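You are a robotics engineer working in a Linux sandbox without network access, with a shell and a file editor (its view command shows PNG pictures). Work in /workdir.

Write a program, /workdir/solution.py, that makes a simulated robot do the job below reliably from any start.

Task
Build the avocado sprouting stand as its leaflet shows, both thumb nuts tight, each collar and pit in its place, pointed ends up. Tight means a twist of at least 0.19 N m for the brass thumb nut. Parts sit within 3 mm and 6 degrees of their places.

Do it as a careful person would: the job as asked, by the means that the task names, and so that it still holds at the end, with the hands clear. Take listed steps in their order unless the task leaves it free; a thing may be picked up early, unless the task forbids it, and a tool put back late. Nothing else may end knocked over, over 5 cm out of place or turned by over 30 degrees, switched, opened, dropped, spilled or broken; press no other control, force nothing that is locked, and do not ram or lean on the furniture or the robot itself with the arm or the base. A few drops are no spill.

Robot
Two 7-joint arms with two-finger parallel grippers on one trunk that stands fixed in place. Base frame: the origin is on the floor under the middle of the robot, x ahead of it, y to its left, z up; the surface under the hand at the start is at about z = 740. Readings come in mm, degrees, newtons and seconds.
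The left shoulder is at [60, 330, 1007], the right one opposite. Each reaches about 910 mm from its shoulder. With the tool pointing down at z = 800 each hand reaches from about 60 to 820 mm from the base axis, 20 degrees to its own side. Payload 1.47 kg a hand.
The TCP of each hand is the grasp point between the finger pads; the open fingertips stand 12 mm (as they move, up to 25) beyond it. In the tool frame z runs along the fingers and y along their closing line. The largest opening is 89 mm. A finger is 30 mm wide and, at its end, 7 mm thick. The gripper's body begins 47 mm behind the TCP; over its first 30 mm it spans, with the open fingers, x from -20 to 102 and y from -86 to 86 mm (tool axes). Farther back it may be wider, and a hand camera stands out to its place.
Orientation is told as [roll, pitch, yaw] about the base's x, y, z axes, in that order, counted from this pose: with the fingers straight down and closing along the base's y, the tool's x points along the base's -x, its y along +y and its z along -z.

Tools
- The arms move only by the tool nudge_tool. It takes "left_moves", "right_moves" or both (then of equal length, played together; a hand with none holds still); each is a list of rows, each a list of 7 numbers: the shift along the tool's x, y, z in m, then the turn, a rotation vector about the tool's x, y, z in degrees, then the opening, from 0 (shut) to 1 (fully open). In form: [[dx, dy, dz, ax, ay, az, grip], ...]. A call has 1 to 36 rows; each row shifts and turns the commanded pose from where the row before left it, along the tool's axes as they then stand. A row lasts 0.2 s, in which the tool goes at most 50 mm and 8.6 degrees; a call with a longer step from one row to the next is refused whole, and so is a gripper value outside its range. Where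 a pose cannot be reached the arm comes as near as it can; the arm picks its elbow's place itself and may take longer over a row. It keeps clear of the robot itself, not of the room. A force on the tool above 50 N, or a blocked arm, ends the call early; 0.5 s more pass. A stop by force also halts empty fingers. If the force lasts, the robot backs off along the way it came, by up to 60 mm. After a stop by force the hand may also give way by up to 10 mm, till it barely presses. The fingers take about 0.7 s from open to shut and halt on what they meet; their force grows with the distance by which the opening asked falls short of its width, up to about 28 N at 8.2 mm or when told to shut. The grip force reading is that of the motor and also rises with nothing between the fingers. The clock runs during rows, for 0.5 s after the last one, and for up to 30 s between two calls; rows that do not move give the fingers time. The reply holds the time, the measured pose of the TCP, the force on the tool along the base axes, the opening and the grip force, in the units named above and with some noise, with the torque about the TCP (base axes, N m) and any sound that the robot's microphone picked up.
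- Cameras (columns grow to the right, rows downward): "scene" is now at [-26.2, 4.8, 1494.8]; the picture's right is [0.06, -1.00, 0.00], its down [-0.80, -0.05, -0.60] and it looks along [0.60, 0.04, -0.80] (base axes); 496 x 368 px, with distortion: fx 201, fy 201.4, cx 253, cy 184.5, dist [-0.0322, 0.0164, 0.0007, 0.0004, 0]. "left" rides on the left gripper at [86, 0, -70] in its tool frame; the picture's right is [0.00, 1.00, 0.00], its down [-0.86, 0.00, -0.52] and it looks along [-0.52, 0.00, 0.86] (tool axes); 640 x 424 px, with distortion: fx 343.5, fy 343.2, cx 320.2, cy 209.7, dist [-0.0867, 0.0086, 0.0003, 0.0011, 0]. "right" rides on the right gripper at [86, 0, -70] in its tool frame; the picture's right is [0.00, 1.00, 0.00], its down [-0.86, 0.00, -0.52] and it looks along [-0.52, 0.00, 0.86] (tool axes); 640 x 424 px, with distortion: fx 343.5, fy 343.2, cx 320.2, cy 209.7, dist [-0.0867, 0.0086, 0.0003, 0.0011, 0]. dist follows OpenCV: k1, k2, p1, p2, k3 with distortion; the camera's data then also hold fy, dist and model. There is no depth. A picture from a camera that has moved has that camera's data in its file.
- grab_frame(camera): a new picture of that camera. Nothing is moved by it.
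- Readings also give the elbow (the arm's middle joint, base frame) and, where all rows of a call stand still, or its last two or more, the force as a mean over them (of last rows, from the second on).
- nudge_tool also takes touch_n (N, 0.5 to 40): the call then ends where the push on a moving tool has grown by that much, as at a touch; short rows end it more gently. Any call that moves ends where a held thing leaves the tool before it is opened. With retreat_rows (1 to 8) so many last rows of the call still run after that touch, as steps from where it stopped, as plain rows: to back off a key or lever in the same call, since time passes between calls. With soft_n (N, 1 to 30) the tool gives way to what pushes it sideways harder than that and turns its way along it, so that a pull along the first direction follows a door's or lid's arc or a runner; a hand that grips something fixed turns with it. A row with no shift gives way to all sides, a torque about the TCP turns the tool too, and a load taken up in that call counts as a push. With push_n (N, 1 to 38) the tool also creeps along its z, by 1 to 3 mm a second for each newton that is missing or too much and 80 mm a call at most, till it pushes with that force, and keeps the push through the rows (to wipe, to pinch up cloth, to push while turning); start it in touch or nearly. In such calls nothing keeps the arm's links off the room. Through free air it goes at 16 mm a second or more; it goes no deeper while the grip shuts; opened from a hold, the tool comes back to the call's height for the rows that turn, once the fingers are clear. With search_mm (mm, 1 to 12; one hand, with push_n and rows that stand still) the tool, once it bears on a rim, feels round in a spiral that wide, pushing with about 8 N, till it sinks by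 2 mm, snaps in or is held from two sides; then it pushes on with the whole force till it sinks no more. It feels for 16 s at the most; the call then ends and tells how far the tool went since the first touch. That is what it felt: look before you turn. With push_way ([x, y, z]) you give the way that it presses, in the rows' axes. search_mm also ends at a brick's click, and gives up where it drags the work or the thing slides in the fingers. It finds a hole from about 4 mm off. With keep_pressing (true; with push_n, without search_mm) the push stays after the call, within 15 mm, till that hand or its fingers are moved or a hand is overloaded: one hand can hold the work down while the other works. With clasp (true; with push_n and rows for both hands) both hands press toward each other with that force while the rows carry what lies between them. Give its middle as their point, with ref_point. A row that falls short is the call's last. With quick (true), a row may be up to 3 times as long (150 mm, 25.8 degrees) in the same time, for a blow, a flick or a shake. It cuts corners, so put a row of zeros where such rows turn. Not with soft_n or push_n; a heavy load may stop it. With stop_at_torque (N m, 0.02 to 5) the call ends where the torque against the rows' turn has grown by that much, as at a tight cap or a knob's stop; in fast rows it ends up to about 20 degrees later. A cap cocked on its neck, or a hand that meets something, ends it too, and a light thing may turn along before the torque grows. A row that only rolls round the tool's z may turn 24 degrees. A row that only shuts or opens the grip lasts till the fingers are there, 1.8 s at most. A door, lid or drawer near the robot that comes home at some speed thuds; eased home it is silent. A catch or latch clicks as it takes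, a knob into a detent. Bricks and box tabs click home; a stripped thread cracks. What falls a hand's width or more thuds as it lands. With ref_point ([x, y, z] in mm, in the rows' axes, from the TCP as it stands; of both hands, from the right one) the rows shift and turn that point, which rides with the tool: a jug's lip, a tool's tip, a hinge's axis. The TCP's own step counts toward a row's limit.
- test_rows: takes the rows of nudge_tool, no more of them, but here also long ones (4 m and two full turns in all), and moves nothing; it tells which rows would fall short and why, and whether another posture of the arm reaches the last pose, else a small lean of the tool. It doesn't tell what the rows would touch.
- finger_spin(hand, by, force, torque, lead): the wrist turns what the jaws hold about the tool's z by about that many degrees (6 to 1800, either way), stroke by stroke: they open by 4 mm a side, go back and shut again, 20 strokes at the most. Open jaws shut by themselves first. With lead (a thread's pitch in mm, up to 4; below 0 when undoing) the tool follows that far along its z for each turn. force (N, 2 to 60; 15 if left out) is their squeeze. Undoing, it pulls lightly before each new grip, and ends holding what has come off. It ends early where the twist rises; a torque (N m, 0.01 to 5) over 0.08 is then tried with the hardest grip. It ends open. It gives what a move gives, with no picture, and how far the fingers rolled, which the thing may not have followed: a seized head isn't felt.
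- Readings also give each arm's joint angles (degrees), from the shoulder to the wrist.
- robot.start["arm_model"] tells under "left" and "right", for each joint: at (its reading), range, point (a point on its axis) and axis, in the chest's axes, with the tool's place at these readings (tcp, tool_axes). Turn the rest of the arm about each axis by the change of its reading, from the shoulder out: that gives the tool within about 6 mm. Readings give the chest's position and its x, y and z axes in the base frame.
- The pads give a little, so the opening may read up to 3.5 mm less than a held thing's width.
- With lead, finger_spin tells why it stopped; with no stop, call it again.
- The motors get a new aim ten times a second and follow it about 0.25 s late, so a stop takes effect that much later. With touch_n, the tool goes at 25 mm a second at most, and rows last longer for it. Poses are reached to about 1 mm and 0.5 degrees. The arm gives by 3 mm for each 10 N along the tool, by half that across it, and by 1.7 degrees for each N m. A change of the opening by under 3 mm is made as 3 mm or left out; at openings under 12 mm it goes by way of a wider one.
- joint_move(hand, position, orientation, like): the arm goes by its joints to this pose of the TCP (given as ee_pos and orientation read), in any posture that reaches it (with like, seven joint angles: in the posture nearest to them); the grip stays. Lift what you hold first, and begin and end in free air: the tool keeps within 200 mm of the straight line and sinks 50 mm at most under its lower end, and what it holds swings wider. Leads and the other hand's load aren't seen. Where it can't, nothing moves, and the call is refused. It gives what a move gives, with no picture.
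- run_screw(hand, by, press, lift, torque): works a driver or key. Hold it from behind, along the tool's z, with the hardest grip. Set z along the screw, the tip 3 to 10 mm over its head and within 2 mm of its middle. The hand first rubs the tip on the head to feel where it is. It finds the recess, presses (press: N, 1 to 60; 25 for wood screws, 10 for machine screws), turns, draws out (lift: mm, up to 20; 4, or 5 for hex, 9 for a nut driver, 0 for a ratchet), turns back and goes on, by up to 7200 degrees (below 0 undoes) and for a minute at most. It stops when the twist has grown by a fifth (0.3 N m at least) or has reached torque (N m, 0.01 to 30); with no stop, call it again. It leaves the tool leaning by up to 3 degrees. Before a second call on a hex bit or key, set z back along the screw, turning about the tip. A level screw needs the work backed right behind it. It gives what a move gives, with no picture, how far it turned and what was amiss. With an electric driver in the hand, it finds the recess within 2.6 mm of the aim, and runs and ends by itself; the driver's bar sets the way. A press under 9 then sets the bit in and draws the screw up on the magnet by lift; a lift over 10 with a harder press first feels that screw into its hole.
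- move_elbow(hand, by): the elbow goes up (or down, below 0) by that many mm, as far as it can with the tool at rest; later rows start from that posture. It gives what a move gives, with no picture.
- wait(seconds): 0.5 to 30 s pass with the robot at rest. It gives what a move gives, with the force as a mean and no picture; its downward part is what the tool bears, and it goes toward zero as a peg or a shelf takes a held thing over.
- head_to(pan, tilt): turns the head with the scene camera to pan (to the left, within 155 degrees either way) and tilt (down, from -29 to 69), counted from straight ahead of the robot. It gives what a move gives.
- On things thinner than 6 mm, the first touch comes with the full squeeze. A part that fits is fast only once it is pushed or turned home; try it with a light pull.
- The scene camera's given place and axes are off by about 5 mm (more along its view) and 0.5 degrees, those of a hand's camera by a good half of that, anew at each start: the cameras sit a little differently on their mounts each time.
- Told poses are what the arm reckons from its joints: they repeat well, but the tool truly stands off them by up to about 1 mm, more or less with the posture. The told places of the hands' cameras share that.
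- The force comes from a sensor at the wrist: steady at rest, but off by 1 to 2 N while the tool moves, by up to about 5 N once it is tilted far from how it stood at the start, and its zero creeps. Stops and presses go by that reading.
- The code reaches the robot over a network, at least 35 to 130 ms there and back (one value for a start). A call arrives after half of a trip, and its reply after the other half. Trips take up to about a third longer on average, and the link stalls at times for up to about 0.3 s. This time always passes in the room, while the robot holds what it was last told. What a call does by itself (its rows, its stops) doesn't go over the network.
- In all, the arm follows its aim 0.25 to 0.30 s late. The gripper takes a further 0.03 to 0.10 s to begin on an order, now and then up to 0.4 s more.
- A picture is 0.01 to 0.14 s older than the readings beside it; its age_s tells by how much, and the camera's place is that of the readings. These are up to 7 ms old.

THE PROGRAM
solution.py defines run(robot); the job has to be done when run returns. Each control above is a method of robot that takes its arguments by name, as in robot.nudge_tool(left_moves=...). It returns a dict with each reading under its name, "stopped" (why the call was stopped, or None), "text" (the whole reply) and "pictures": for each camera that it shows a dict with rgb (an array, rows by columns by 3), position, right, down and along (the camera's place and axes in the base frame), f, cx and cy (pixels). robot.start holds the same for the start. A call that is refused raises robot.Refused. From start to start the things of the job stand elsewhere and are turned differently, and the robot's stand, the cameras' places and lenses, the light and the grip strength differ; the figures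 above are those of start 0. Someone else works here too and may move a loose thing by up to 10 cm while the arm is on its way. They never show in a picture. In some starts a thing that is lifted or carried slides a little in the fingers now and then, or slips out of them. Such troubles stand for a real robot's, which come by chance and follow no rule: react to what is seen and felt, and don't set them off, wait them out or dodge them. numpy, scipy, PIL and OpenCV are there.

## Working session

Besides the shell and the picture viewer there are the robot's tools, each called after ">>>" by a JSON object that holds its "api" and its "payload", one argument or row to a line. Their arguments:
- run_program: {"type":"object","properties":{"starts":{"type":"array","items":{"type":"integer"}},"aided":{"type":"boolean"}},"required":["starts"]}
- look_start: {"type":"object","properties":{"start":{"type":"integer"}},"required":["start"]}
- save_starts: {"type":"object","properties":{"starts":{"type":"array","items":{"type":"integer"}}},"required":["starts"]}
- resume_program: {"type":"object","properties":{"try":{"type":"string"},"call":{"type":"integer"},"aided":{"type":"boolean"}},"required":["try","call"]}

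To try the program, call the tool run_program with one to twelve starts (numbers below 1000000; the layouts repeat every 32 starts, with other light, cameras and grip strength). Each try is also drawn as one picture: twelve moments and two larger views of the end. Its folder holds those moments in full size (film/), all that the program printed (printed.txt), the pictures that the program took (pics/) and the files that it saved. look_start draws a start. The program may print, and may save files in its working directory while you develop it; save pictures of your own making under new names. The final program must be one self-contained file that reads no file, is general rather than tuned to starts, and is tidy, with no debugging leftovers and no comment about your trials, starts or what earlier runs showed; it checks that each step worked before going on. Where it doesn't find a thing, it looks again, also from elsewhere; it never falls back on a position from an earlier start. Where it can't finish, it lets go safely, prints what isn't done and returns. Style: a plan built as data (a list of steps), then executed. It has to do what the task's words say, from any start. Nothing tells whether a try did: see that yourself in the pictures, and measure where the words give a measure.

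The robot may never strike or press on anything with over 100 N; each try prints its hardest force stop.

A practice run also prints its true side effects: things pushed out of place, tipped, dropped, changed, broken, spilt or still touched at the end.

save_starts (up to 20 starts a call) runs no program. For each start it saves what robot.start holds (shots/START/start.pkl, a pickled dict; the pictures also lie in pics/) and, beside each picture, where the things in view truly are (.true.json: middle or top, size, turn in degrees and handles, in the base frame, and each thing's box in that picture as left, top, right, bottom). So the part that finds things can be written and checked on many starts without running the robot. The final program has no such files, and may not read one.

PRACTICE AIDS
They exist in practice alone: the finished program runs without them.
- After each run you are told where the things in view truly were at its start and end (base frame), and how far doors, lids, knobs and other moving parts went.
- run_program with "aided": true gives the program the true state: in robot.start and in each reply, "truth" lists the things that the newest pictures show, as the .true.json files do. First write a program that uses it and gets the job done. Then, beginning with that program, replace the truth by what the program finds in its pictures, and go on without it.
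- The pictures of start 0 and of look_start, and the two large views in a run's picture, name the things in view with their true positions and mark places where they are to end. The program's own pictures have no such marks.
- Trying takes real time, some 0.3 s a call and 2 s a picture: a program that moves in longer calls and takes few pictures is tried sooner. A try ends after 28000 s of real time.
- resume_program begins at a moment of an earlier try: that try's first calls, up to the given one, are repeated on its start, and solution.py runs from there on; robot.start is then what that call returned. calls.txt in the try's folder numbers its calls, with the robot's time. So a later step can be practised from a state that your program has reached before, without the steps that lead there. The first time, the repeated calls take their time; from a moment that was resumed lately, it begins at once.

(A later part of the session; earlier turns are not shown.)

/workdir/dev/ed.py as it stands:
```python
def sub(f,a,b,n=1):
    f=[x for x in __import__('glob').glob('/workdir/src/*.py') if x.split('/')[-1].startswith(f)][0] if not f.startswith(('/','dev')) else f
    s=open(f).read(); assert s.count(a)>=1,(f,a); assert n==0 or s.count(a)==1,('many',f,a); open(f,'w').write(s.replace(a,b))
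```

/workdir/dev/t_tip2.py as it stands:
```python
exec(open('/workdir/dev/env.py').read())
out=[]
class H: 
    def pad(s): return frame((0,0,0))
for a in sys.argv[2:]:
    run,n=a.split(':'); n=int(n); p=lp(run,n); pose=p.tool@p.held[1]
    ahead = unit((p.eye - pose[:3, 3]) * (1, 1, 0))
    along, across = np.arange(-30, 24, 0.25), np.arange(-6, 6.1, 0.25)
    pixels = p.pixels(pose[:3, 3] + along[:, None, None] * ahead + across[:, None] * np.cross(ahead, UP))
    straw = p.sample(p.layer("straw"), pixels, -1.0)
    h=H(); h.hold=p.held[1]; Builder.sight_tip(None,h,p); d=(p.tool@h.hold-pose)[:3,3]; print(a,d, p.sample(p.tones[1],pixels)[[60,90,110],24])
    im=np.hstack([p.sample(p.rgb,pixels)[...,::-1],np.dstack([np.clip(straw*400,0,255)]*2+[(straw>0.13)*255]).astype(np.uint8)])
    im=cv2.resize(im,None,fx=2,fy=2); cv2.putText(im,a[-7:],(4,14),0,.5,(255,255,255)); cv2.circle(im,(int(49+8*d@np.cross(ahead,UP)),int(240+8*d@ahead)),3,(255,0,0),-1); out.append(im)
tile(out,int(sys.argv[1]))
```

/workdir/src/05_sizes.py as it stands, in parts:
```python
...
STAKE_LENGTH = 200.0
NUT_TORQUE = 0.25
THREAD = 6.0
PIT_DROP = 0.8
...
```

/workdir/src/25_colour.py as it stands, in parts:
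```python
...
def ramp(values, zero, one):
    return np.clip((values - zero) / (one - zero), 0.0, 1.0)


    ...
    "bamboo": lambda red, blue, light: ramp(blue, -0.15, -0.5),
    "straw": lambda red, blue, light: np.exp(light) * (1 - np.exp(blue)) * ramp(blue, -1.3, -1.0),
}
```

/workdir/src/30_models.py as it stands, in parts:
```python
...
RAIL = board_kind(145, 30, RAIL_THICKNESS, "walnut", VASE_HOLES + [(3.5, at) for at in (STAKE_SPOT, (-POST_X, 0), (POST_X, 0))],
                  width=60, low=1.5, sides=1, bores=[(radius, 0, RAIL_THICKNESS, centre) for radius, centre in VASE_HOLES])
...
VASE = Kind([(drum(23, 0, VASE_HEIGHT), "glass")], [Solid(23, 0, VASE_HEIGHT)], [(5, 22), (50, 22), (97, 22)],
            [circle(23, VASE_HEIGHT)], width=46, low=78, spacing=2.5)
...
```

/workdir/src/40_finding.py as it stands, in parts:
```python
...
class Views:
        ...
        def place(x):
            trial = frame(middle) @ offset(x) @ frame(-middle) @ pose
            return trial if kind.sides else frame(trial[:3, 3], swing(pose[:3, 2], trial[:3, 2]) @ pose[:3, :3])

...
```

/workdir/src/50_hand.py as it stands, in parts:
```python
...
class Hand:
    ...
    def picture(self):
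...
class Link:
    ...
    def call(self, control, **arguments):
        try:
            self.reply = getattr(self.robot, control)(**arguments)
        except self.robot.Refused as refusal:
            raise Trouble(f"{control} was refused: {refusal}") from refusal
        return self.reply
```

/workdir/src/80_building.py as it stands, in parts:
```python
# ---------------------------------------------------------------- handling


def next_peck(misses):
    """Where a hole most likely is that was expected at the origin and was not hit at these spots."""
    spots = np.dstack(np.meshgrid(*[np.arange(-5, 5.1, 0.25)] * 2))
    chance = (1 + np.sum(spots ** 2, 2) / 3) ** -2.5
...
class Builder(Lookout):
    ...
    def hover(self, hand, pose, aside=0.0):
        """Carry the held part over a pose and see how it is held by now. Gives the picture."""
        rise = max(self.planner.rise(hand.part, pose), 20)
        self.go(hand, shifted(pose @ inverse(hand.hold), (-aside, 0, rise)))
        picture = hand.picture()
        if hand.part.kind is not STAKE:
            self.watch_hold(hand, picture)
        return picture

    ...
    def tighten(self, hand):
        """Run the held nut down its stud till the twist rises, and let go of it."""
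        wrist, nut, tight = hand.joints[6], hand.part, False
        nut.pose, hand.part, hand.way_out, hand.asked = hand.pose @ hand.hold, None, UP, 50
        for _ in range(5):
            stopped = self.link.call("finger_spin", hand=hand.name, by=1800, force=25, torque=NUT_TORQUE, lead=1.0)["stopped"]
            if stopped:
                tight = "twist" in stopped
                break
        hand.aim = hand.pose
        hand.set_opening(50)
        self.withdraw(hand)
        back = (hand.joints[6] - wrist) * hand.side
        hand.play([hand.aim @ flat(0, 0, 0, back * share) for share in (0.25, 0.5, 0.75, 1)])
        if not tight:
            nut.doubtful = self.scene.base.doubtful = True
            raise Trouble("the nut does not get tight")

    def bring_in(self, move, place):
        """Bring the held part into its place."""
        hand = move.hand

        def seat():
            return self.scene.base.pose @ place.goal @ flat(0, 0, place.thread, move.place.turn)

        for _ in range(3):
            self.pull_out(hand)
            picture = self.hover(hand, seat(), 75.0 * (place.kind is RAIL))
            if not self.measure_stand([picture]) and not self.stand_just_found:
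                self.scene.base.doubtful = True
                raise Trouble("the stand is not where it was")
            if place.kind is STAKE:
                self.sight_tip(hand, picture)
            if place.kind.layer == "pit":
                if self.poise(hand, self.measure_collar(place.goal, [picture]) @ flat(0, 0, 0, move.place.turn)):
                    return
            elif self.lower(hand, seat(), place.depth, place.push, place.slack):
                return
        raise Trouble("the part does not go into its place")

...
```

View /workdir/pics/m.png

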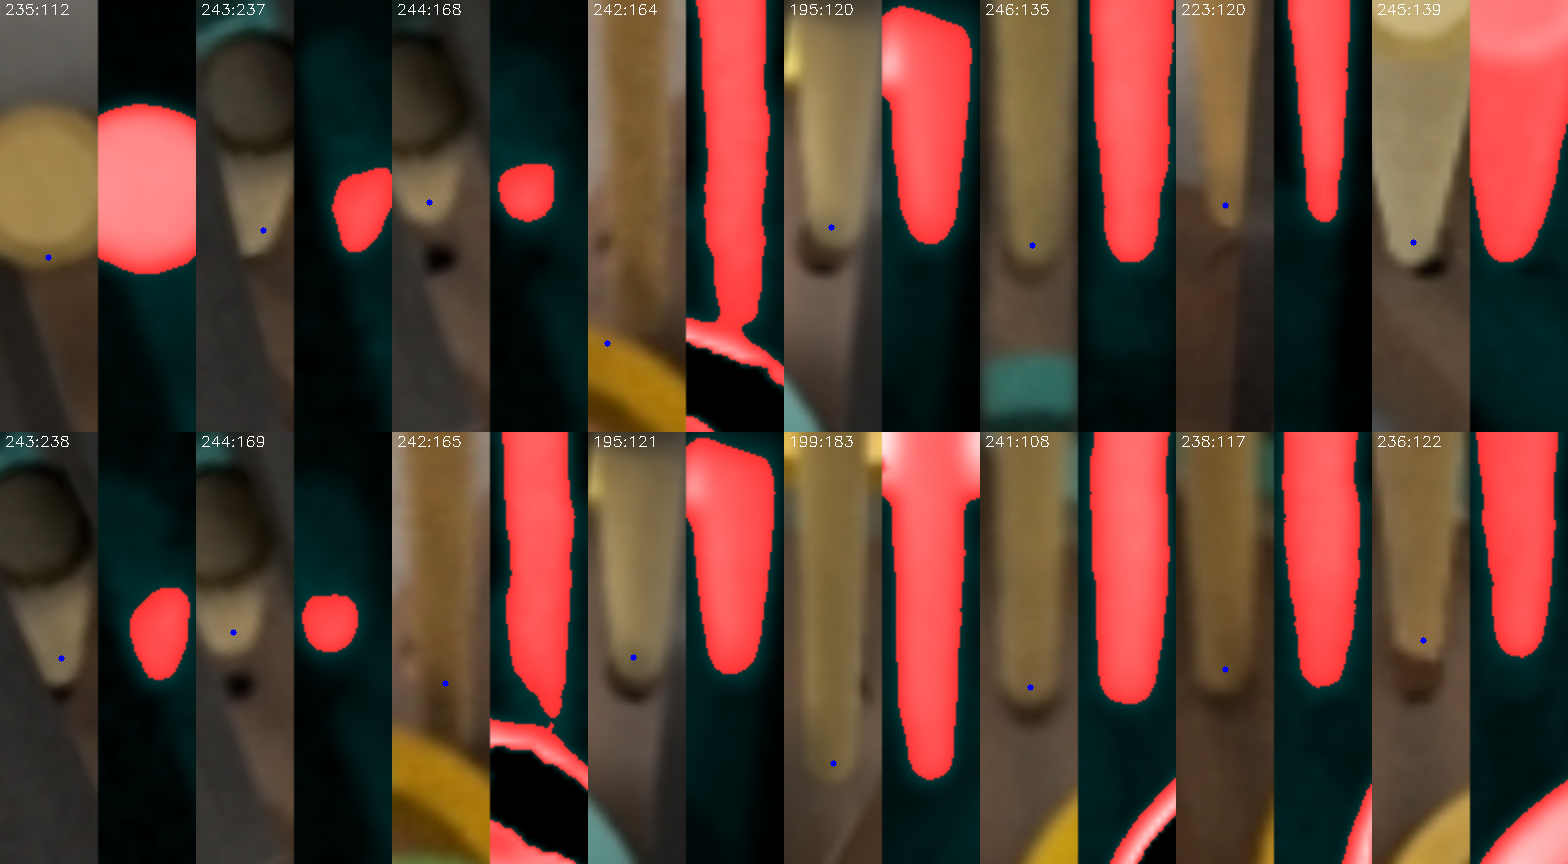

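```bash
cd /workdir && cat > /tmp/e.py <<'E'
exec(open('dev/ed.py').read())
sub('25','''* ramp(blue, -1.3, -1.0),''','''* ramp(cv2.erode(blue, np.ones((5, 5))), -1.3, -1.0),''')
E
python /tmp/e.py; python dev/t_tip2.py 8 027_start242:164 027_start242:165  025_start199:183 025_start195:120; grep -n -B2 -A12 "finger n\|finger" runs/027_start245/log.txt | grep -E "finger|rolled|twist" | cut -c1-330 | head -40
```

```text
027_start242:164 [7.9  6.55 0.  ] [-0.49 -0.5  -0.5 ]
027_start242:165 [ 1.44  0.64 -0.  ] [-0.53 -0.51 -0.52]
025_start199:183 [ 5.59 10.05 -0.  ] [-0.48 -0.46 -0.46]
025_start195:120 [-0.43 -1.46  0.  ] [-0.38 -0.36 -0.34]
164:  #133 t329 l finger n0 {'by': 1800, 'force': 25, 'torque': 0.25, 'lead': 1.0} p[633.2 161.5 862.9] a[-14.9  -0.4  -0.5] F[0.1 0.7 0. ] w36.1  
165:time_s: 328.6 | left_ee_pos: [633.3, 161.7, 863.1] | left_orientation: [-0.5, -0.4, -14.9] | left_ft_force: [0.1, 0.7, 0.0] | left_mean force: [0.11, 0.56, -0.01] | left_moment: [-0.11, 0.02, 0.0] | left_gripper_width: 36.1 | left_grasp_force: 0.0 | left_joint angles: [-15.3, 36.5, 39.8, 92.7, -25.6, 59.8, -163.1] | left_elb
166:       fingers rolled: 1080.0 | strokes: 7 M [-0.11, 0.02, 0.0]
167:  #134 t392 l finger n0 {'by': 1800, 'force': 25, 'torque': 0.25, 'lead': 1.0} p[631.6 162.  861.1] a[-15.1  -0.3  -0.5] F[0.3 0.7 0.1] w36.1  
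168:       fingers rolled: 900.0 | strokes: 6 M [-0.12, 0.06, 0.0]
169:  #135 t460 l finger n0 {'by': 1800, 'force': 25, 'torque': 0.25, 'lead': 1.0} p[633.5 161.  860.8] a[-25.   -0.1  -0.4] F[ 0.5  0.8 -0.3] w36.1  
170:       fingers rolled: 910.0 | strokes: 6 M [-0.11, 0.08, 0.0]
171:  #136 t529 l finger n0 {'by': 1800, 'force': 25, 'torque': 0.25, 'lead': 1.0} p[634.5 161.2 860.7] a[-14.4  -0.   -0.3] F[0.2 0.9 0. ] w36.1  
172:       fingers rolled: 890.0 | strokes: 6 M [-0.11, 0.03, -0.02]
173:  #137 t595 l finger n0 {'by': 1800, 'force': 25, 'torque': 0.25, 'lead': 1.0} p[634.8 160.2 861.3] a[-13.8   0.2  -0.5] F[0.1 1.  0.1] w36.1  
174:       fingers rolled: 720.0 | strokes: 7 M [-0.15, 0.02, 0.0]
215:  #160 t697 l finger n0 {'by': 1800, 'force': 25, 'torque': 0.25, 'lead': 1.0} p[637.2 160.9 858.3] a[ 8.6  2.8 -0.3] F[0.1 0.6 0.1] w36.4 STOP the twist at the wrist rose to the torque asked for 
216:       fingers rolled: 680.0 | strokes: 6 | stopped: the twist at the wrist rose to the torque asked for M [-0.09, 0.01, 0.0]
265:  #192 t812 r finger n0 {'by': 1800, 'force': 25, 'torque': 0.25, 'lead': 1.0} p[629.9 -99.1 861.2] a[38.8 -0.  -0.9] F[ 0.3 -0.2 -0.1] w36.1  
266:       fingers rolled: 1070.0 | strokes: 7 M [0.02, 0.05, 0.0]
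267:  #193 t873 r finger n0 {'by': 1800, 'force': 25, 'torque': 0.25, 'lead': 1.0} p[630.  -99.4 859.3] a[38.4  0.   0.2] F[ 0.3 -0.2  0. ] w36.1  
268:       fingers rolled: 900.0 | strokes: 6 M [0.03, 0.05, -0.01]
269:  #194 t944 r finger n0 {'by': 1800, 'force': 25, 'torque': 0.25, 'lead': 1.0} p[ 629.5 -100.4  858.4] a[29.4 -0.   0.4] F[ 0.1 -0.2 -0.1] w36.4  
270:       fingers rolled: 910.0 | strokes: 7 M [0.01, 0.03, -0.01]
271:  #195 t1023 r finger n0 {'by': 1800, 'force': 25, 'torque': 0.25, 'lead': 1.0} p[ 628.9 -101.4  858.4] a[134.9  -1.1  -0.1] F[ 0.2 -0.2  0.1] w37.2  
272:       fingers rolled: 855.0 | strokes: 7 M [0.02, 0.02, 0.0]
273:  #196 t1088 r finger n0 {'by': 1800, 'force': 25, 'torque': 0.25, 'lead': 1.0} p[ 627.3 -102.   857.7] a[35.5 -0.   0.5] F[ 0.1 -0.3  0. ] w36.4  
274:       fingers rolled: 820.0 | strokes: 7 M [0.04, 0.02, 0.0]
313:  #219 t1190 r finger n0 {'by': 1800, 'force': 25, 'torque': 0.25, 'lead': 1.0} p[ 626.7 -101.4  857.2] a[25.5 -0.6  0. ] F[0.3 0.1 0. ] w36.4  
314:       fingers rolled: 770.0 | strokes: 7 M [-0.02, 0.05, 0.0]
315:  #220 t1268 r finger n0 {'by': 1800, 'force': 25, 'torque': 0.25, 'lead': 1.0} p[ 624.9 -101.9  856.9] a[-81.2  -0.7   0.3] F[ 0.4 -0.2  0. ] w37.2  
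316:       fingers rolled: 681.0 | strokes: 8 M [0.02, 0.07, 0.01]
317:  #221 t1309 r finger n0 {'by': 1800, 'force': 25, 'torque': 0.25, 'lead': 1.0} p[ 624.2 -100.9  856.8] a[-86.8  -1.1   0.2] F[ 0.2 -0.3 -0.1] w36.1 STOP the twist at the wrist rose to the torque asked for 
318:       fingers rolled: 347.0 | strokes: 5 | stopped: the twist at the wrist rose to the torque asked for M [0.03, 0.04, 0.0]
```

```bash
cd /workdir && for d in runs/02[01567]*; do echo -n "$d: "; grep -E "fingers rolled: " $d/log.txt | grep -v time_s | sed -E 's/.*rolled: ([0-9]+)\.0 \| strokes: ([0-9]+)( \| stopped: the twist)?.*/\1(\2)\3/; s/ \| stopped: the twist/T /' | tr '\n' ' '; grep -o -m1 "left_grasp_force: [0-9.]*" $d/log.txt | tr '\n' ' '; echo; done
```

```text
runs/020_start166: 1090(7) 900(6) 204(4)T  left_grasp_force: 0.1 
runs/020_start169: 
runs/020_start174: 
runs/020_start175: 
runs/020_start176: 1060(7) 180(2) left_grasp_force: 0.1 
runs/020_start177: 1070(7) 900(6) 211(4)T  1090(7) 900(6) 203(5)T  left_grasp_force: 0.0 
runs/020_start178: 1080(7) 900(6) 196(4)T  1080(7) 900(6) 206(4)T  left_grasp_force: 0.0 
runs/020_start179: 1050(7) 940(6) 196(4)T  1080(7) 900(6) 182(4)T  left_grasp_force: 0.1 
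runs/021_start166: 1070(7) 910(6) 183(4)T  1070(7) 900(6) 206(5)T  left_grasp_force: 0.1 
runs/021_start169: 1080(7) 900(6) 206(4)T  1060(7) 900(6) 206(4)T  left_grasp_force: 0.0 
runs/021_start174: 1080(7) 900(6) 189(4)T  1070(7) 920(6) 598(6) 1(2)T  left_grasp_force: 0.1 
runs/021_start175: 1070(7) 900(6) 206(4)T  1080(7) 890(6) 207(4)T  left_grasp_force: 0.1 
runs/021_start176: 1070(7) 1080(7) 21(2)T  1090(7) 900(6) 363(5)T  left_grasp_force: 0.1 
runs/021_start178: 1060(7) 920(6) 223(4)T  1080(7) 900(6) 321(8)T  left_grasp_force: 0.1 
runs/021_start180: 1060(7) 910(6) 227(4)T  1070(7) 900(6) 215(4)T  left_grasp_force: 0.0 
runs/021_start181: 1060(7) 930(6) 203(4)T  1060(7) 900(6) 207(4)T  left_grasp_force: 0.1 
runs/025_start193: 1090(7) 890(6) 227(4)T  1070(7) 890(6) 432(7)T  left_grasp_force: 0.0 
runs/025_start195: 1060(7) 920(6) 618(8) 429(9) 54(2)T  1070(7) 900(6) 482(7)T  left_grasp_force: 0.0 
runs/025_start196: 1030(7) 930(6) 260(4)T  1060(7) 910(6) 207(4)T  left_grasp_force: 0.0 
runs/025_start199: 1080(7) 890(6) 235(5)T  1080(7) 900(6) 363(5)T  left_grasp_force: 0.1 
runs/025_start201: 1080(7) 900(6) 208(4)T  1060(7) 900(6) 233(4)T  left_grasp_force: 0.1 
runs/025_start205: 1100(7) 900(6) 182(4)T  1080(7) 900(6) 182(4)T  left_grasp_force: 0.0 
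runs/025_start215: 
runs/025_start223: 1060(7) 930(6) 182(4)T  1070(7) 900(6) 205(4)T  left_grasp_force: 0.1 
runs/026_start226: 1070(7) 910(6) 183(5)T  1050(7) 910(6) 218(4)T  left_grasp_force: 0.1 
runs/026_start229: 1090(7) 900(6) 183(4)T  1090(7) 890(6) 205(4)T  left_grasp_force: 0.1 
runs/026_start230: 1070(7) 910(6) 205(4)T  1060(7) 920(6) 205(4)T  left_grasp_force: 0.0 
runs/026_start232: 1090(7) 900(6) 183(4)T  1060(7) 910(6) 207(4)T  left_grasp_force: 0.0 
runs/026_start235: 1080(7) 900(6) 206(4)T  1080(7) 900(6) 283(4)T  left_grasp_force: 0.0 
runs/026_start236: 1070(7) 900(6) 206(4)T  1070(7) 900(6) 206(4)T  left_grasp_force: 0.0 
runs/026_start238: 1070(7) 900(6) 207(4)T  1090(7) 900(6) 183(4)T  left_grasp_force: 0.2 
runs/026_start239: 1070(7) 900(6) 234(4)T  1090(7) 890(6) 720(6) 196(4)T  left_grasp_force: 0.2 
runs/027_start224: 1060(7) 920(6) 206(4)T  1080(7) 900(6) 212(4)T  left_grasp_force: 0.1 
runs/027_start240: 1070(7) 900(6) 214(4)T  1070(7) 910(6) 543(6)T  left_grasp_force: 0.0 
runs/027_start241: 1070(7) 910(6) 193(4)T  1090(7) 900(6) 543(7)T  left_grasp_force: 0.0 
runs/027_start242: 1080(7) 900(6) 334(6)T  1080(7) 900(6) 205(4)T  left_grasp_force: 0.1 
runs/027_start243: 1070(7) 910(6) 182(4)T  1060(7) 920(6) 450(7)T  left_grasp_force: 0.1 
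runs/027_start244: 1060(7) 910(6) 207(4)T  1090(7) 890(6) 206(4)T  left_grasp_force: 0.1 
runs/027_start245: 1080(7) 900(6) 910(6) 890(6) 720(7) 680(6)T  1070(7) 900(6) 910(7) 855(7) 820(7) 770(7) 681(8) 347(5)T  left_grasp_force: 0.0 
runs/027_start246: 1070(7) 900(6) 208(4)T  300(3) 1070(7) 747(7)T  left_grasp_force: 0.1 
```

```bash
cd /workdir && sed -n 130,140p runs/027_start245/calls.txt | cut -c1-200; cat > solution.py <<'E'
def run(robot):
    for force, torque in ((25, 0.21), (15, 0.25), (60, 0.25), (60, 0.21)):
        r = robot.finger_spin(hand="left", by=900, force=force, torque=torque, lead=1.0)
        print(force, torque, r["left_ee_pos"], r["left_moment"], r["text"].split("\n")[-3:], r["stopped"])
E
```

```text
130 261.4 s grab_frame
131 262.9 s nudge_tool
132 264.8 s nudge_tool
133 328.6 s finger_spin
134 391.7 s finger_spin
135 460.3 s finger_spin
136 529.2 s finger_spin
137 595.0 s finger_spin
138 596.2 s nudge_tool
139 597.5 s nudge_tool
140 602.9 s nudge_tool
```

>>> {"api": "resume_program", "payload": {
  "try": "027_start245",
  "call": 134
}}

```text
start 245: the program ran to its end; ended at 554 s after 4 calls; force stops 0; side effects: none; picture: runs/028_start245/film.png
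truly, at the start (base frame, mm): sprouting stand base middle [634.0, 31.0, 751.0], turned -90.0 degrees; stand post middle [535.0, 291.0, 791.0], turned -90.0 degrees; stand post middle [534.0, 235.0, 791.0], turned -90.0 degrees; vase rail middle [461.0, -235.0, 754.0], turned 77.0 degrees; glass vase middle [684.0, 233.0, 790.0], turned 176.0 degrees; white pit collar middle [635.0, -383.0, 749.0], turned 76.0 degrees; bare avocado pit middle [725.0, -283.0, 809.0], turned -90.0 degrees; glass vase middle [421.0, 245.0, 790.0], turned -145.0 degrees; teal pit collar middle [615.0, -196.0, 749.0], turned -108.0 degrees; sprouted avocado pit middle [725.0, -343.0, 807.0], turned -90.0 degrees; glass vase middle [730.0, -1.0, 790.0], turned 26.0 degrees; yellow pit collar middle [732.0, -132.0, 749.0], turned -149.0 degrees; leafy avocado pit middle [665.0, -311.0, 758.0], turned -18.0 degrees; bamboo stake middle [725.0, -378.0, 852.0], turned -90.0 degrees; brass thumb nut middle [719.0, 311.0, 748.0], turned -107.0 degrees; brass thumb nut middle [664.0, 310.0, 748.0], turned 20.0 degrees
truly, at the end (base frame, mm): sprouting stand base middle [634.0, 31.0, 751.0], turned -90.0 degrees; stand post middle [634.0, -99.0, 793.0], turned -90.0 degrees; stand post middle [634.0, 161.0, 793.0], turned -3.0 degrees; vase rail middle [634.0, 31.0, 824.0], turned -90.0 degrees; glass vase middle [684.0, 233.0, 790.0], turned 176.0 degrees; white pit collar middle [635.0, -383.0, 749.0], turned 76.0 degrees; bare avocado pit middle [725.0, -283.0, 809.0], turned -90.0 degrees; glass vase middle [421.0, 245.0, 790.0], turned -145.0 degrees; teal pit collar middle [615.0, -196.0, 749.0], turned -108.0 degrees; sprouted avocado pit middle [725.0, -343.0, 807.0], turned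 -90.0 degrees; glass vase middle [730.0, -1.0, 790.0], turned 26.0 degrees; yellow pit collar middle [732.0, -132.0, 749.0], turned -149.0 degrees; leafy avocado pit middle [665.0, -311.0, 758.0], turned -18.0 degrees; bamboo stake middle [725.0, -378.0, 852.0], turned -90.0 degrees; brass thumb nut middle [634.0, 161.0, 837.0], turned -167.0 degrees; brass thumb nut middle [664.0, 310.0, 748.0], turned 20.0 degrees
25 0.21 [632.5, 162.1, 860.8] [-0.13, 0.07, -0.02] ['fingers rolled: 193.0', 'strokes: 4', 'stopped: the twist at the wrist rose to the torque asked for'] the twist at the wrist rose to the torque asked for
15 0.25 [633.1, 160.9, 860.6] [-0.09, 0.08, 0.0] ['fingers rolled: 183.0', 'strokes: 5', 'stopped: the twist at the wrist rose to the torque asked for'] the twist at the wrist rose to the torque asked for
60 0.25 [634.0, 161.1, 860.4] [-0.12, 0.03, -0.01] ['head pan, tilt: [-6.9, 51.4]', 'fingers rolled: 880.0', 'strokes: 6'] None
60 0.21 [633.8, 160.9, 860.3] [-0.14, 0.07, 0.0] ['fingers rolled: 29.0', 'strokes: 2', 'stopped: the twist at the wrist rose to the torque asked for'] the twist at the wrist rose to the torque asked for
```

```bash
cd /workdir && cat > solution.py <<'E'
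def run(robot):
    def spin(force, torque):
        r = robot.finger_spin(hand="left", by=900, force=force, torque=torque, lead=1.0)
        print(force, torque, r["left_ee_pos"], r["left_orientation"], r["left_joint angles"][6], r["text"].split("\n")[-3:])
    def feel():
        r = robot.nudge_tool(left_moves=[[0, 0, 0, 0, 0, 0, 0]] * 6)
        out = [(r["left_gripper_width"], r["left_grasp_force"], r["left_moment"][2])]
        for _ in range(10):
            r = robot.nudge_tool(left_moves=[[0, 0, 0, 0, 0, 1.0, 0]] * 2)
            out.append(r["left_moment"][2])
        print(out)
        robot.nudge_tool(left_moves=[[0, 0, 0, 0, 0, 0, 0.42]] * 4 + [[0, 0, 0, 0, 0, -5, 0.42]] * 4)
    spin(15, 0.25)
    feel()
    spin(15, 0.25)
    spin(15, 0.3)
    spin(15, 1.0)
    feel()
E
```

```text
(no output)
```

>>> {"api": "resume_program", "payload": {
  "try": "027_start245",
  "call": 134
}}

```text
start 245: the program ran to its end; ended at 637 s after 28 calls; force stops 0; side effects: none; picture: runs/029_start245/film.png
truly, at the start (base frame, mm): sprouting stand base middle [634.0, 31.0, 751.0], turned -90.0 degrees; stand post middle [535.0, 291.0, 791.0], turned -90.0 degrees; stand post middle [534.0, 235.0, 791.0], turned -90.0 degrees; vase rail middle [461.0, -235.0, 754.0], turned 77.0 degrees; glass vase middle [684.0, 233.0, 790.0], turned 176.0 degrees; white pit collar middle [635.0, -383.0, 749.0], turned 76.0 degrees; bare avocado pit middle [725.0, -283.0, 809.0], turned -90.0 degrees; glass vase middle [421.0, 245.0, 790.0], turned -145.0 degrees; teal pit collar middle [615.0, -196.0, 749.0], turned -108.0 degrees; sprouted avocado pit middle [725.0, -343.0, 807.0], turned -90.0 degrees; glass vase middle [730.0, -1.0,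 790.0], turned 26.0 degrees; yellow pit collar middle [732.0, -132.0, 749.0], turned -149.0 degrees; leafy avocado pit middle [665.0, -311.0, 758.0], turned -18.0 degrees; bamboo stake middle [725.0, -378.0, 852.0], turned -90.0 degrees; brass thumb nut middle [719.0, 311.0, 748.0], turned -107.0 degrees; brass thumb nut middle [664.0, 310.0, 748.0], turned 20.0 degrees
truly, at the end (base frame, mm): sprouting stand base middle [634.0, 29.0, 751.0], turned -90.0 degrees; stand post middle [633.0, -101.0, 793.0], turned -90.0 degrees; stand post middle [634.0, 159.0, 793.0], turned -3.0 degrees; vase rail middle [634.0, 29.0, 824.0], turned -90.0 degrees; glass vase middle [684.0, 233.0, 790.0], turned 176.0 degrees; white pit collar middle [635.0, -383.0, 749.0], turned 76.0 degrees; bare avocado pit middle [725.0, -283.0, 809.0], turned -90.0 degrees; glass vase middle [421.0, 245.0, 790.0], turned -145.0 degrees; teal pit collar middle [615.0, -196.0, 749.0], turned -108.0 degrees; sprouted avocado pit middle [725.0, -343.0, 807.0], turned -90.0 degrees; glass vase middle [730.0, -1.0, 790.0], turned 26.0 degrees; yellow pit collar middle [732.0, -132.0, 749.0], turned -149.0 degrees; leafy avocado pit middle [665.0, -311.0, 758.0], turned -18.0 degrees; bamboo stake middle [725.0, -378.0, 852.0], turned -90.0 degrees; brass thumb nut middle [634.0, 159.0, 837.0], turned -168.0 degrees; brass thumb nut middle [664.0, 310.0, 748.0], turned 20.0 degrees
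15 0.25 [632.4, 161.1, 861.3] [-0.6, 0.4, 44.6] -109.1 ['fingers rolled: 440.0', 'strokes: 5', 'stopped: the twist at the wrist rose to the torque asked for']
[(24.1, 21.2, -0.01), 0.1, 0.1, 0.08, 0.06, 0.01, 0.06, 0.1, 0.14, 0.17, 0.21]
15 0.25 [632.7, 160.2, 860.9] [0.0, -0.7, -71.8] 118.1 ['fingers rolled: 505.0', 'strokes: 8', 'stopped: the twist at the wrist rose to the torque asked for']
15 0.3 [633.3, 159.2, 860.3] [-0.1, 0.2, 109.3] -48.4 ['head pan, tilt: [-6.9, 51.4]', 'fingers rolled: 900.0', 'strokes: 8']
15 1.0 [634.1, 158.5, 860.2] [0.1, 0.0, 133.5] -25.9 ['fingers rolled: 142.0', 'strokes: 4', 'stopped: it turns too hard, or the strokes slip, at about 0.22 N m']
[(24.1, 20.6, 0.0), 0.13, 0.13, 0.12, 0.11, 0.09, 0.07, 0.04, 0.05, 0.12, 0.17]
```

```bash
cd /workdir && cat > /tmp/e.py <<'E'
exec(open('dev/ed.py').read())
sub('05','NUT_TORQUE = 0.25\n','')
sub('80','''# ---------------------------------------------------------------- handling

''','''# ---------------------------------------------------------------- handling

# Squeeze (N) and twist (N m) of each spin. Weak fingers slip on a nut, so later spins ask for less, but always for more than tight.
NUT_SPINS = ((25, 0.24), (25, 0.24), (15, 0.24), (15, 0.22), (15, 0.21), (15, 0.205))

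''')
sub('80','''        for _ in range(5):
            stopped = self.link.call("finger_spin", hand=hand.name, by=1800, force=25, torque=NUT_TORQUE, lead=1.0)["stopped"]
            if stopped:
                tight = "twist" in stopped
                break
''','''        for force, torque in NUT_SPINS:
            stopped = self.link.call("finger_spin", hand=hand.name, by=1800, force=force, torque=torque, lead=1.0)["stopped"]
            if stopped and "slip" not in stopped:
                tight = "torque asked for" in stopped
                break
''')
sub('80','''        """Carry the held part over a pose and see how it is held by now. Gives the picture."""
        rise = max(self.planner.rise(hand.part, pose), 20)
''','''        """Carry the held part over a pose, or so far in front of that, and see how it is held by now. Gives the picture."""
        rise = max(self.planner.rise(hand.part, pose), 20) + aside / 5
''')
sub('80','self.hover(hand, seat(), 75.0 * (place.kind is RAIL))','self.hover(hand, seat(), 75.0 * (place.kind in (RAIL, VASE)))')
E
python /tmp/e.py; grep -n NUT_TORQUE -r src dev | head; grep -n -E "EXAMINED|TROUBLE|MOVE|STEP|SITS|LOWER|POISE|STOCK" runs/027_start243/log.txt | awk '/STEP 9/{f=1} /STEP 10/{f=0} f' | cut -c1-260
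```

```text
431:STEP 9 the teal collar t1001.7 cpu 64
432:  NO MOVE
433:TROUBLE no hand can get at the part
447:EXAMINED teal True [ 816.9 -378.7  756.3] [ 0.7 -0.6 -0.3] 
459:EXAMINED leafy True [ 860.7 -239.6  757.9] [-0.6 -0.8 -0.1] 
466:EXAMINED sprouted True [ 732.5 -359.4  787.5] [ 0. -0.  1.] 
467:  NO MOVE
468:TROUBLE no hand can get at the part
482:EXAMINED teal True [ 817.9 -378.9  755.3] [ 0.7 -0.6 -0.4] 
494:EXAMINED leafy True [ 860.9 -239.5  757.5] [-0.6 -0.8 -0.1] 
501:EXAMINED sprouted True [ 732.5 -359.4  788.1] [ 0. -0.  1.] 
502:  NO MOVE
503:TROUBLE no hand can get at the part
517:EXAMINED teal True [ 817.9 -379.   755.1] [ 0.7 -0.6 -0.4] 
529:EXAMINED leafy True [ 860.4 -239.6  757. ] [-0.6 -0.8 -0.1] 
536:EXAMINED sprouted True [ 732.6 -359.3  788.2] [ 0. -0.  1.] 
537:  NO MOVE
538:TROUBLE no hand can get at the part
552:EXAMINED teal True [ 817.8 -379.   757.9] [ 0.7 -0.6 -0.3] 
564:EXAMINED leafy True [ 860.6 -239.8  758.2] [-0.6 -0.8 -0.1] 
571:EXAMINED sprouted True [ 732.7 -359.6  789.3] [ 0. -0.  1.] 
572:  NO MOVE
573:TROUBLE no hand can get at the part
587:EXAMINED teal True [ 836.  -395.3  745.2] [-0.7  0.6  0.4] 
599:EXAMINED leafy True [ 860.9 -239.7  758.5] [-0.6 -0.8 -0. ] 
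606:EXAMINED sprouted True [ 731.4 -357.5  786.3] [ 0.  -0.1  1. ] 
607:  MOVE RACK [ 731.5 -309.9  740.3] right final=False to [ 696.9 -329.9  740.3] cost 48 [-89.  -0.  -0.] c3 [-89.  -0.  -0.] c3
625:EXAMINED teal True [ 826.4 -386.7  765.2] [-0. -0. -1.] 
637:EXAMINED leafy True [ 860.6 -239.7  757.7] [-0.6 -0.8 -0.1] 
638:  MOVE teal [ 826.4 -386.7  765.2] right final=False to [387.  40. 778.] cost 119 [-68. -40.  -0.] c20 [-180.   50.    0.] c19
641:TROUBLE the part is not where it was seen
652:STOCK [('LEAFLET', 806, -11, 740), ('LEAFLET', 812, 849, 740), ('BASE', 636, -6, 740), ('HOLDER', 571, 257, 740), ('RACK', 698, -337, 740), ('yellow', 636, -259, 740), ('REST', 525, -3, 741), ('STAKE', 700, -422, 752), ('sprouted', 697, -385, 786), ('leafy
664:EXAMINED teal True [ 848.9 -338.6  739.3] [0. 0. 1.] 
665:  MOVE teal [ 848.9 -338.6  739.3] right final=True to [636.3  -6.  848. ] cost 14 [165.  19.   0.] c10 [-120.   20.   -0.] c4
683:LOWER teal True pecks 0 [0.5 0.2 0.8] tilt 0.0
689:SITS teal True 1 [ 0. -0.  0.] tilt 0.0 [0. 0.] 
```

```bash
cd /workdir && grep -n -E "teal" runs/027_start243/log.txt | cut -c1-200 | head -40; sed -n 440,448p runs/027_start243/log.txt | cut -c1-200; head -5 dev/crop.py
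```

```text
225:STOCK [('LEAFLET', 806, -11, 740), ('LEAFLET', 812, 849, 740), ('BASE', 636, -4, 740), ('HOLDER', 571, 257, 740), ('RACK', 732, -310, 740), ('bare', 731, -300, 788), ('sprouted', 732, -360, 788), 
229:    study teal p[88, 89, 90] ag0.64 at[ 808.8 -377.1  770.9] d[-0.2  2.1 -0.3] r[ 1.  -0.6  3.8]
230:    study teal p[88, 89, 90] ag0.63 at[ 830.4 -389.9  763.2] d[ 0.4  2.4 -0.3] r[-0.1 -0.  -0.2]
231:    study teal p[88, 89, 90] ag0.64 at[ 808.7 -377.2  770.9] d[-0.1 -0.1 -0. ] r[ 0.3 -0.1  0.9]
232:    study teal p[88, 89, 90] ag1.11 at[ 816.9 -379.6  755. ] d[  7.6  -3.1 -16.1] r[ -1.5   4.7 -11.9]
233:    study teal p[88, 89, 90] ag0.99 at[ 815.3 -378.2  759.2] d[  6.3  -1.4 -11.8] r[-1.3  3.9 -9.8]
234:    study teal p[88, 89, 90] ag0.72 at[ 832. -389.  752.] d[  1.6  -0.3 -10.5] r[ 3.9 10.6 -4.7]
235:    study teal p[88, 89, 90] ag0.00 at[636.1  -4.2 848. ] d[0. 0. 0.] r[0. 0. 0.]
236:    study teal p[88, 89, 90] ag0.00 at[636.1  -4.2 866. ] d[0. 0. 0.] r[0. 0. 0.]
237:    study teal p[88, 89, 90] ag0.00 at[636.1  -4.2 848. ] d[0. 0. 0.] r[0. 0. 0.]
238:    study teal p[88, 89, 90] ag0.00 at[636.1  -4.2 848. ] d[0. 0. 0.] r[0. 0. 0.]
239:EXAMINED teal True [ 815.3 -378.2  759.2] [ 0.7 -0.6 -0.3] 
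431:STEP 9 the teal collar t1001.7 cpu 64
437:    study teal p[120, 121, 122] ag1.06 at[ 815.8 -377.9  758.7] d[ 0.4  0.1 -0.6] r[-0.7  0.2 -1.9]
438:    study teal p[120, 121, 122] ag1.04 at[ 834.9 -393.9  749.8] d[ 0.4 -0.6 -0.6] r[-0.4  0.2 -1.1]
439:    study teal p[120, 121, 122] ag1.10 at[ 815.9 -377.8  758.6] d[ 0.1  0.1 -0. ] r[-0.2  0.1 -0.6]
440:    study teal p[120, 121, 122] ag1.15 at[ 817.8 -379.6  753.8] d[ 2.  -1.7 -4.8] r[-0.3  0.7 -1.8]
441:    study teal p[120, 121, 122] ag1.12 at[ 816.9 -378.7  756.3] d[ 1.  -0.9 -2.3] r[ 0.1  0.4 -0.5]
442:    study teal p[120, 121, 122] ag1.09 at[ 836.1 -395.9  745.4] d[ 1.8 -2.1 -4.4] r[ 0.6  1.2 -1. ]
443:    study teal p[120, 121, 122] ag0.00 at[636.3  -6.  848. ] d[0. 0. 0.] r[0. 0. 0.]
444:    study teal p[120, 121, 122] ag0.00 at[636.3  -5.9 866. ] d[0. 0. 0.] r[0. 0. 0.]
445:    study teal p[120, 121, 122] ag0.00 at[636.3  -6.  848. ] d[0. 0. 0.] r[0. 0. 0.]
446:    study teal p[120, 121, 122] ag0.00 at[636.3  -6.  848. ] d[0. 0. 0.] r[0. 0. 0.]
447:EXAMINED teal True [ 816.9 -378.7  756.3] [ 0.7 -0.6 -0.3] 
472:    study teal p[129, 130, 131] ag1.12 at[ 817.2 -378.3  756.4] d[0.2 0.3 0. ] r[-0.5  0.6 -2.2]
473:    study teal p[129, 130, 131] ag1.07 at[ 835.7 -395.6  747. ] d[ 0.5 -0.7 -0.5] r[-0.1  0.6 -1.2]
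474:    study teal p[129, 130, 131] ag1.12 at[ 817.3 -378.2  756.4] d[0. 0. 0.] r[-0.1  0.1 -0.2]
475:    study teal p[129, 130, 131] ag1.11 at[ 817.9 -378.9  755.3] d[ 0.7 -0.6 -1.2] r[0.7 0.7 0.2]
476:    study teal p[129, 130, 131] ag1.13 at[ 817.9 -378.9  755.3] d[ 0.7 -0.6 -1.1] r[0.8 0.7 0.2]
477:    study teal p[129, 130, 131] ag1.08 at[ 836.1 -396.2  744.6] d[ 1.3 -1.1 -2.7] r[1.6 1.3 0.8]
478:    study teal p[129, 130, 131] ag0.00 at[636.3  -6.  848. ] d[0. 0. 0.] r[0. 0. 0.]
479:    study teal p[129, 130, 131] ag0.00 at[636.3  -5.9 866. ] d[0. 0. 0.] r[0. 0. 0.]
480:    study teal p[129, 130, 131] ag0.00 at[636.3  -6.  848. ] d[0. 0. 0.] r[0. 0. 0.]
481:    study teal p[129, 130, 131] ag0.00 at[636.3  -6.  848. ] d[0. 0. 0.] r[0. 0. 0.]
482:EXAMINED teal True [ 817.9 -378.9  755.3] [ 0.7 -0.6 -0.4] 
507:    study teal p[138, 139, 140] ag1.12 at[ 817.9 -378.9  755.4] d[-0.  0.  0.] r[ 0.2 -0.2  0.6]
508:    study teal p[138, 139, 140] ag1.07 at[ 835.9 -395.5  746. ] d[0.4 0.  0. ] r[ 0.5 -0.1  1.2]
509:    study teal p[138, 139, 140] ag1.12 at[ 817.8 -378.9  755.4] d[-0. -0.  0.] r[ 0.  -0.   0.1]
510:    study teal p[138, 139, 140] ag1.14 at[ 817.9 -379.   755.1] d[ 0.  -0.1 -0.2] r[ 0.  -0.1  0.2]
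511:    study teal p[138, 139, 140] ag1.13 at[ 817.9 -379.   755.1] d[ 0.  -0.1 -0.3] r[-0. -0. -0.]
    study teal p[120, 121, 122] ag1.15 at[ 817.8 -379.6  753.8] d[ 2.  -1.7 -4.8] r[-0.3  0.7 -1.8]
    study teal p[120, 121, 122] ag1.12 at[ 816.9 -378.7  756.3] d[ 1.  -0.9 -2.3] r[ 0.1  0.4 -0.5]
    study teal p[120, 121, 122] ag1.09 at[ 836.1 -395.9  745.4] d[ 1.8 -2.1 -4.4] r[ 0.6  1.2 -1. ]
    study teal p[120, 121, 122] ag0.00 at[636.3  -6.  848. ] d[0. 0. 0.] r[0. 0. 0.]
    study teal p[120, 121, 122] ag0.00 at[636.3  -5.9 866. ] d[0. 0. 0.] r[0. 0. 0.]
    study teal p[120, 121, 122] ag0.00 at[636.3  -6.  848. ] d[0. 0. 0.] r[0. 0. 0.]
    study teal p[120, 121, 122] ag0.00 at[636.3  -6.  848. ] d[0. 0. 0.] r[0. 0. 0.]
EXAMINED teal True [ 816.9 -378.7  756.3] [ 0.7 -0.6 -0.3] 
  #371 t1023 r nudge_ n6  p[ 754.2 -282.   865.5] a[-76.    0.   -0.1] F[0.1 0.6 0.2] w88.7  
# crop.py RUN cols half scale n:x,y,z ... [-o]  -> crops around a 3D point (last point is reused)
exec(open('/workdir/dev/env.py').read())
a=[x for x in sys.argv[1:] if x!='-o']; ims=[]; half=float(a[2]); size=int(a[3]); r=a[0]
for it in a[4:]:
    if '/' in it: r,it=it.split('/')
```

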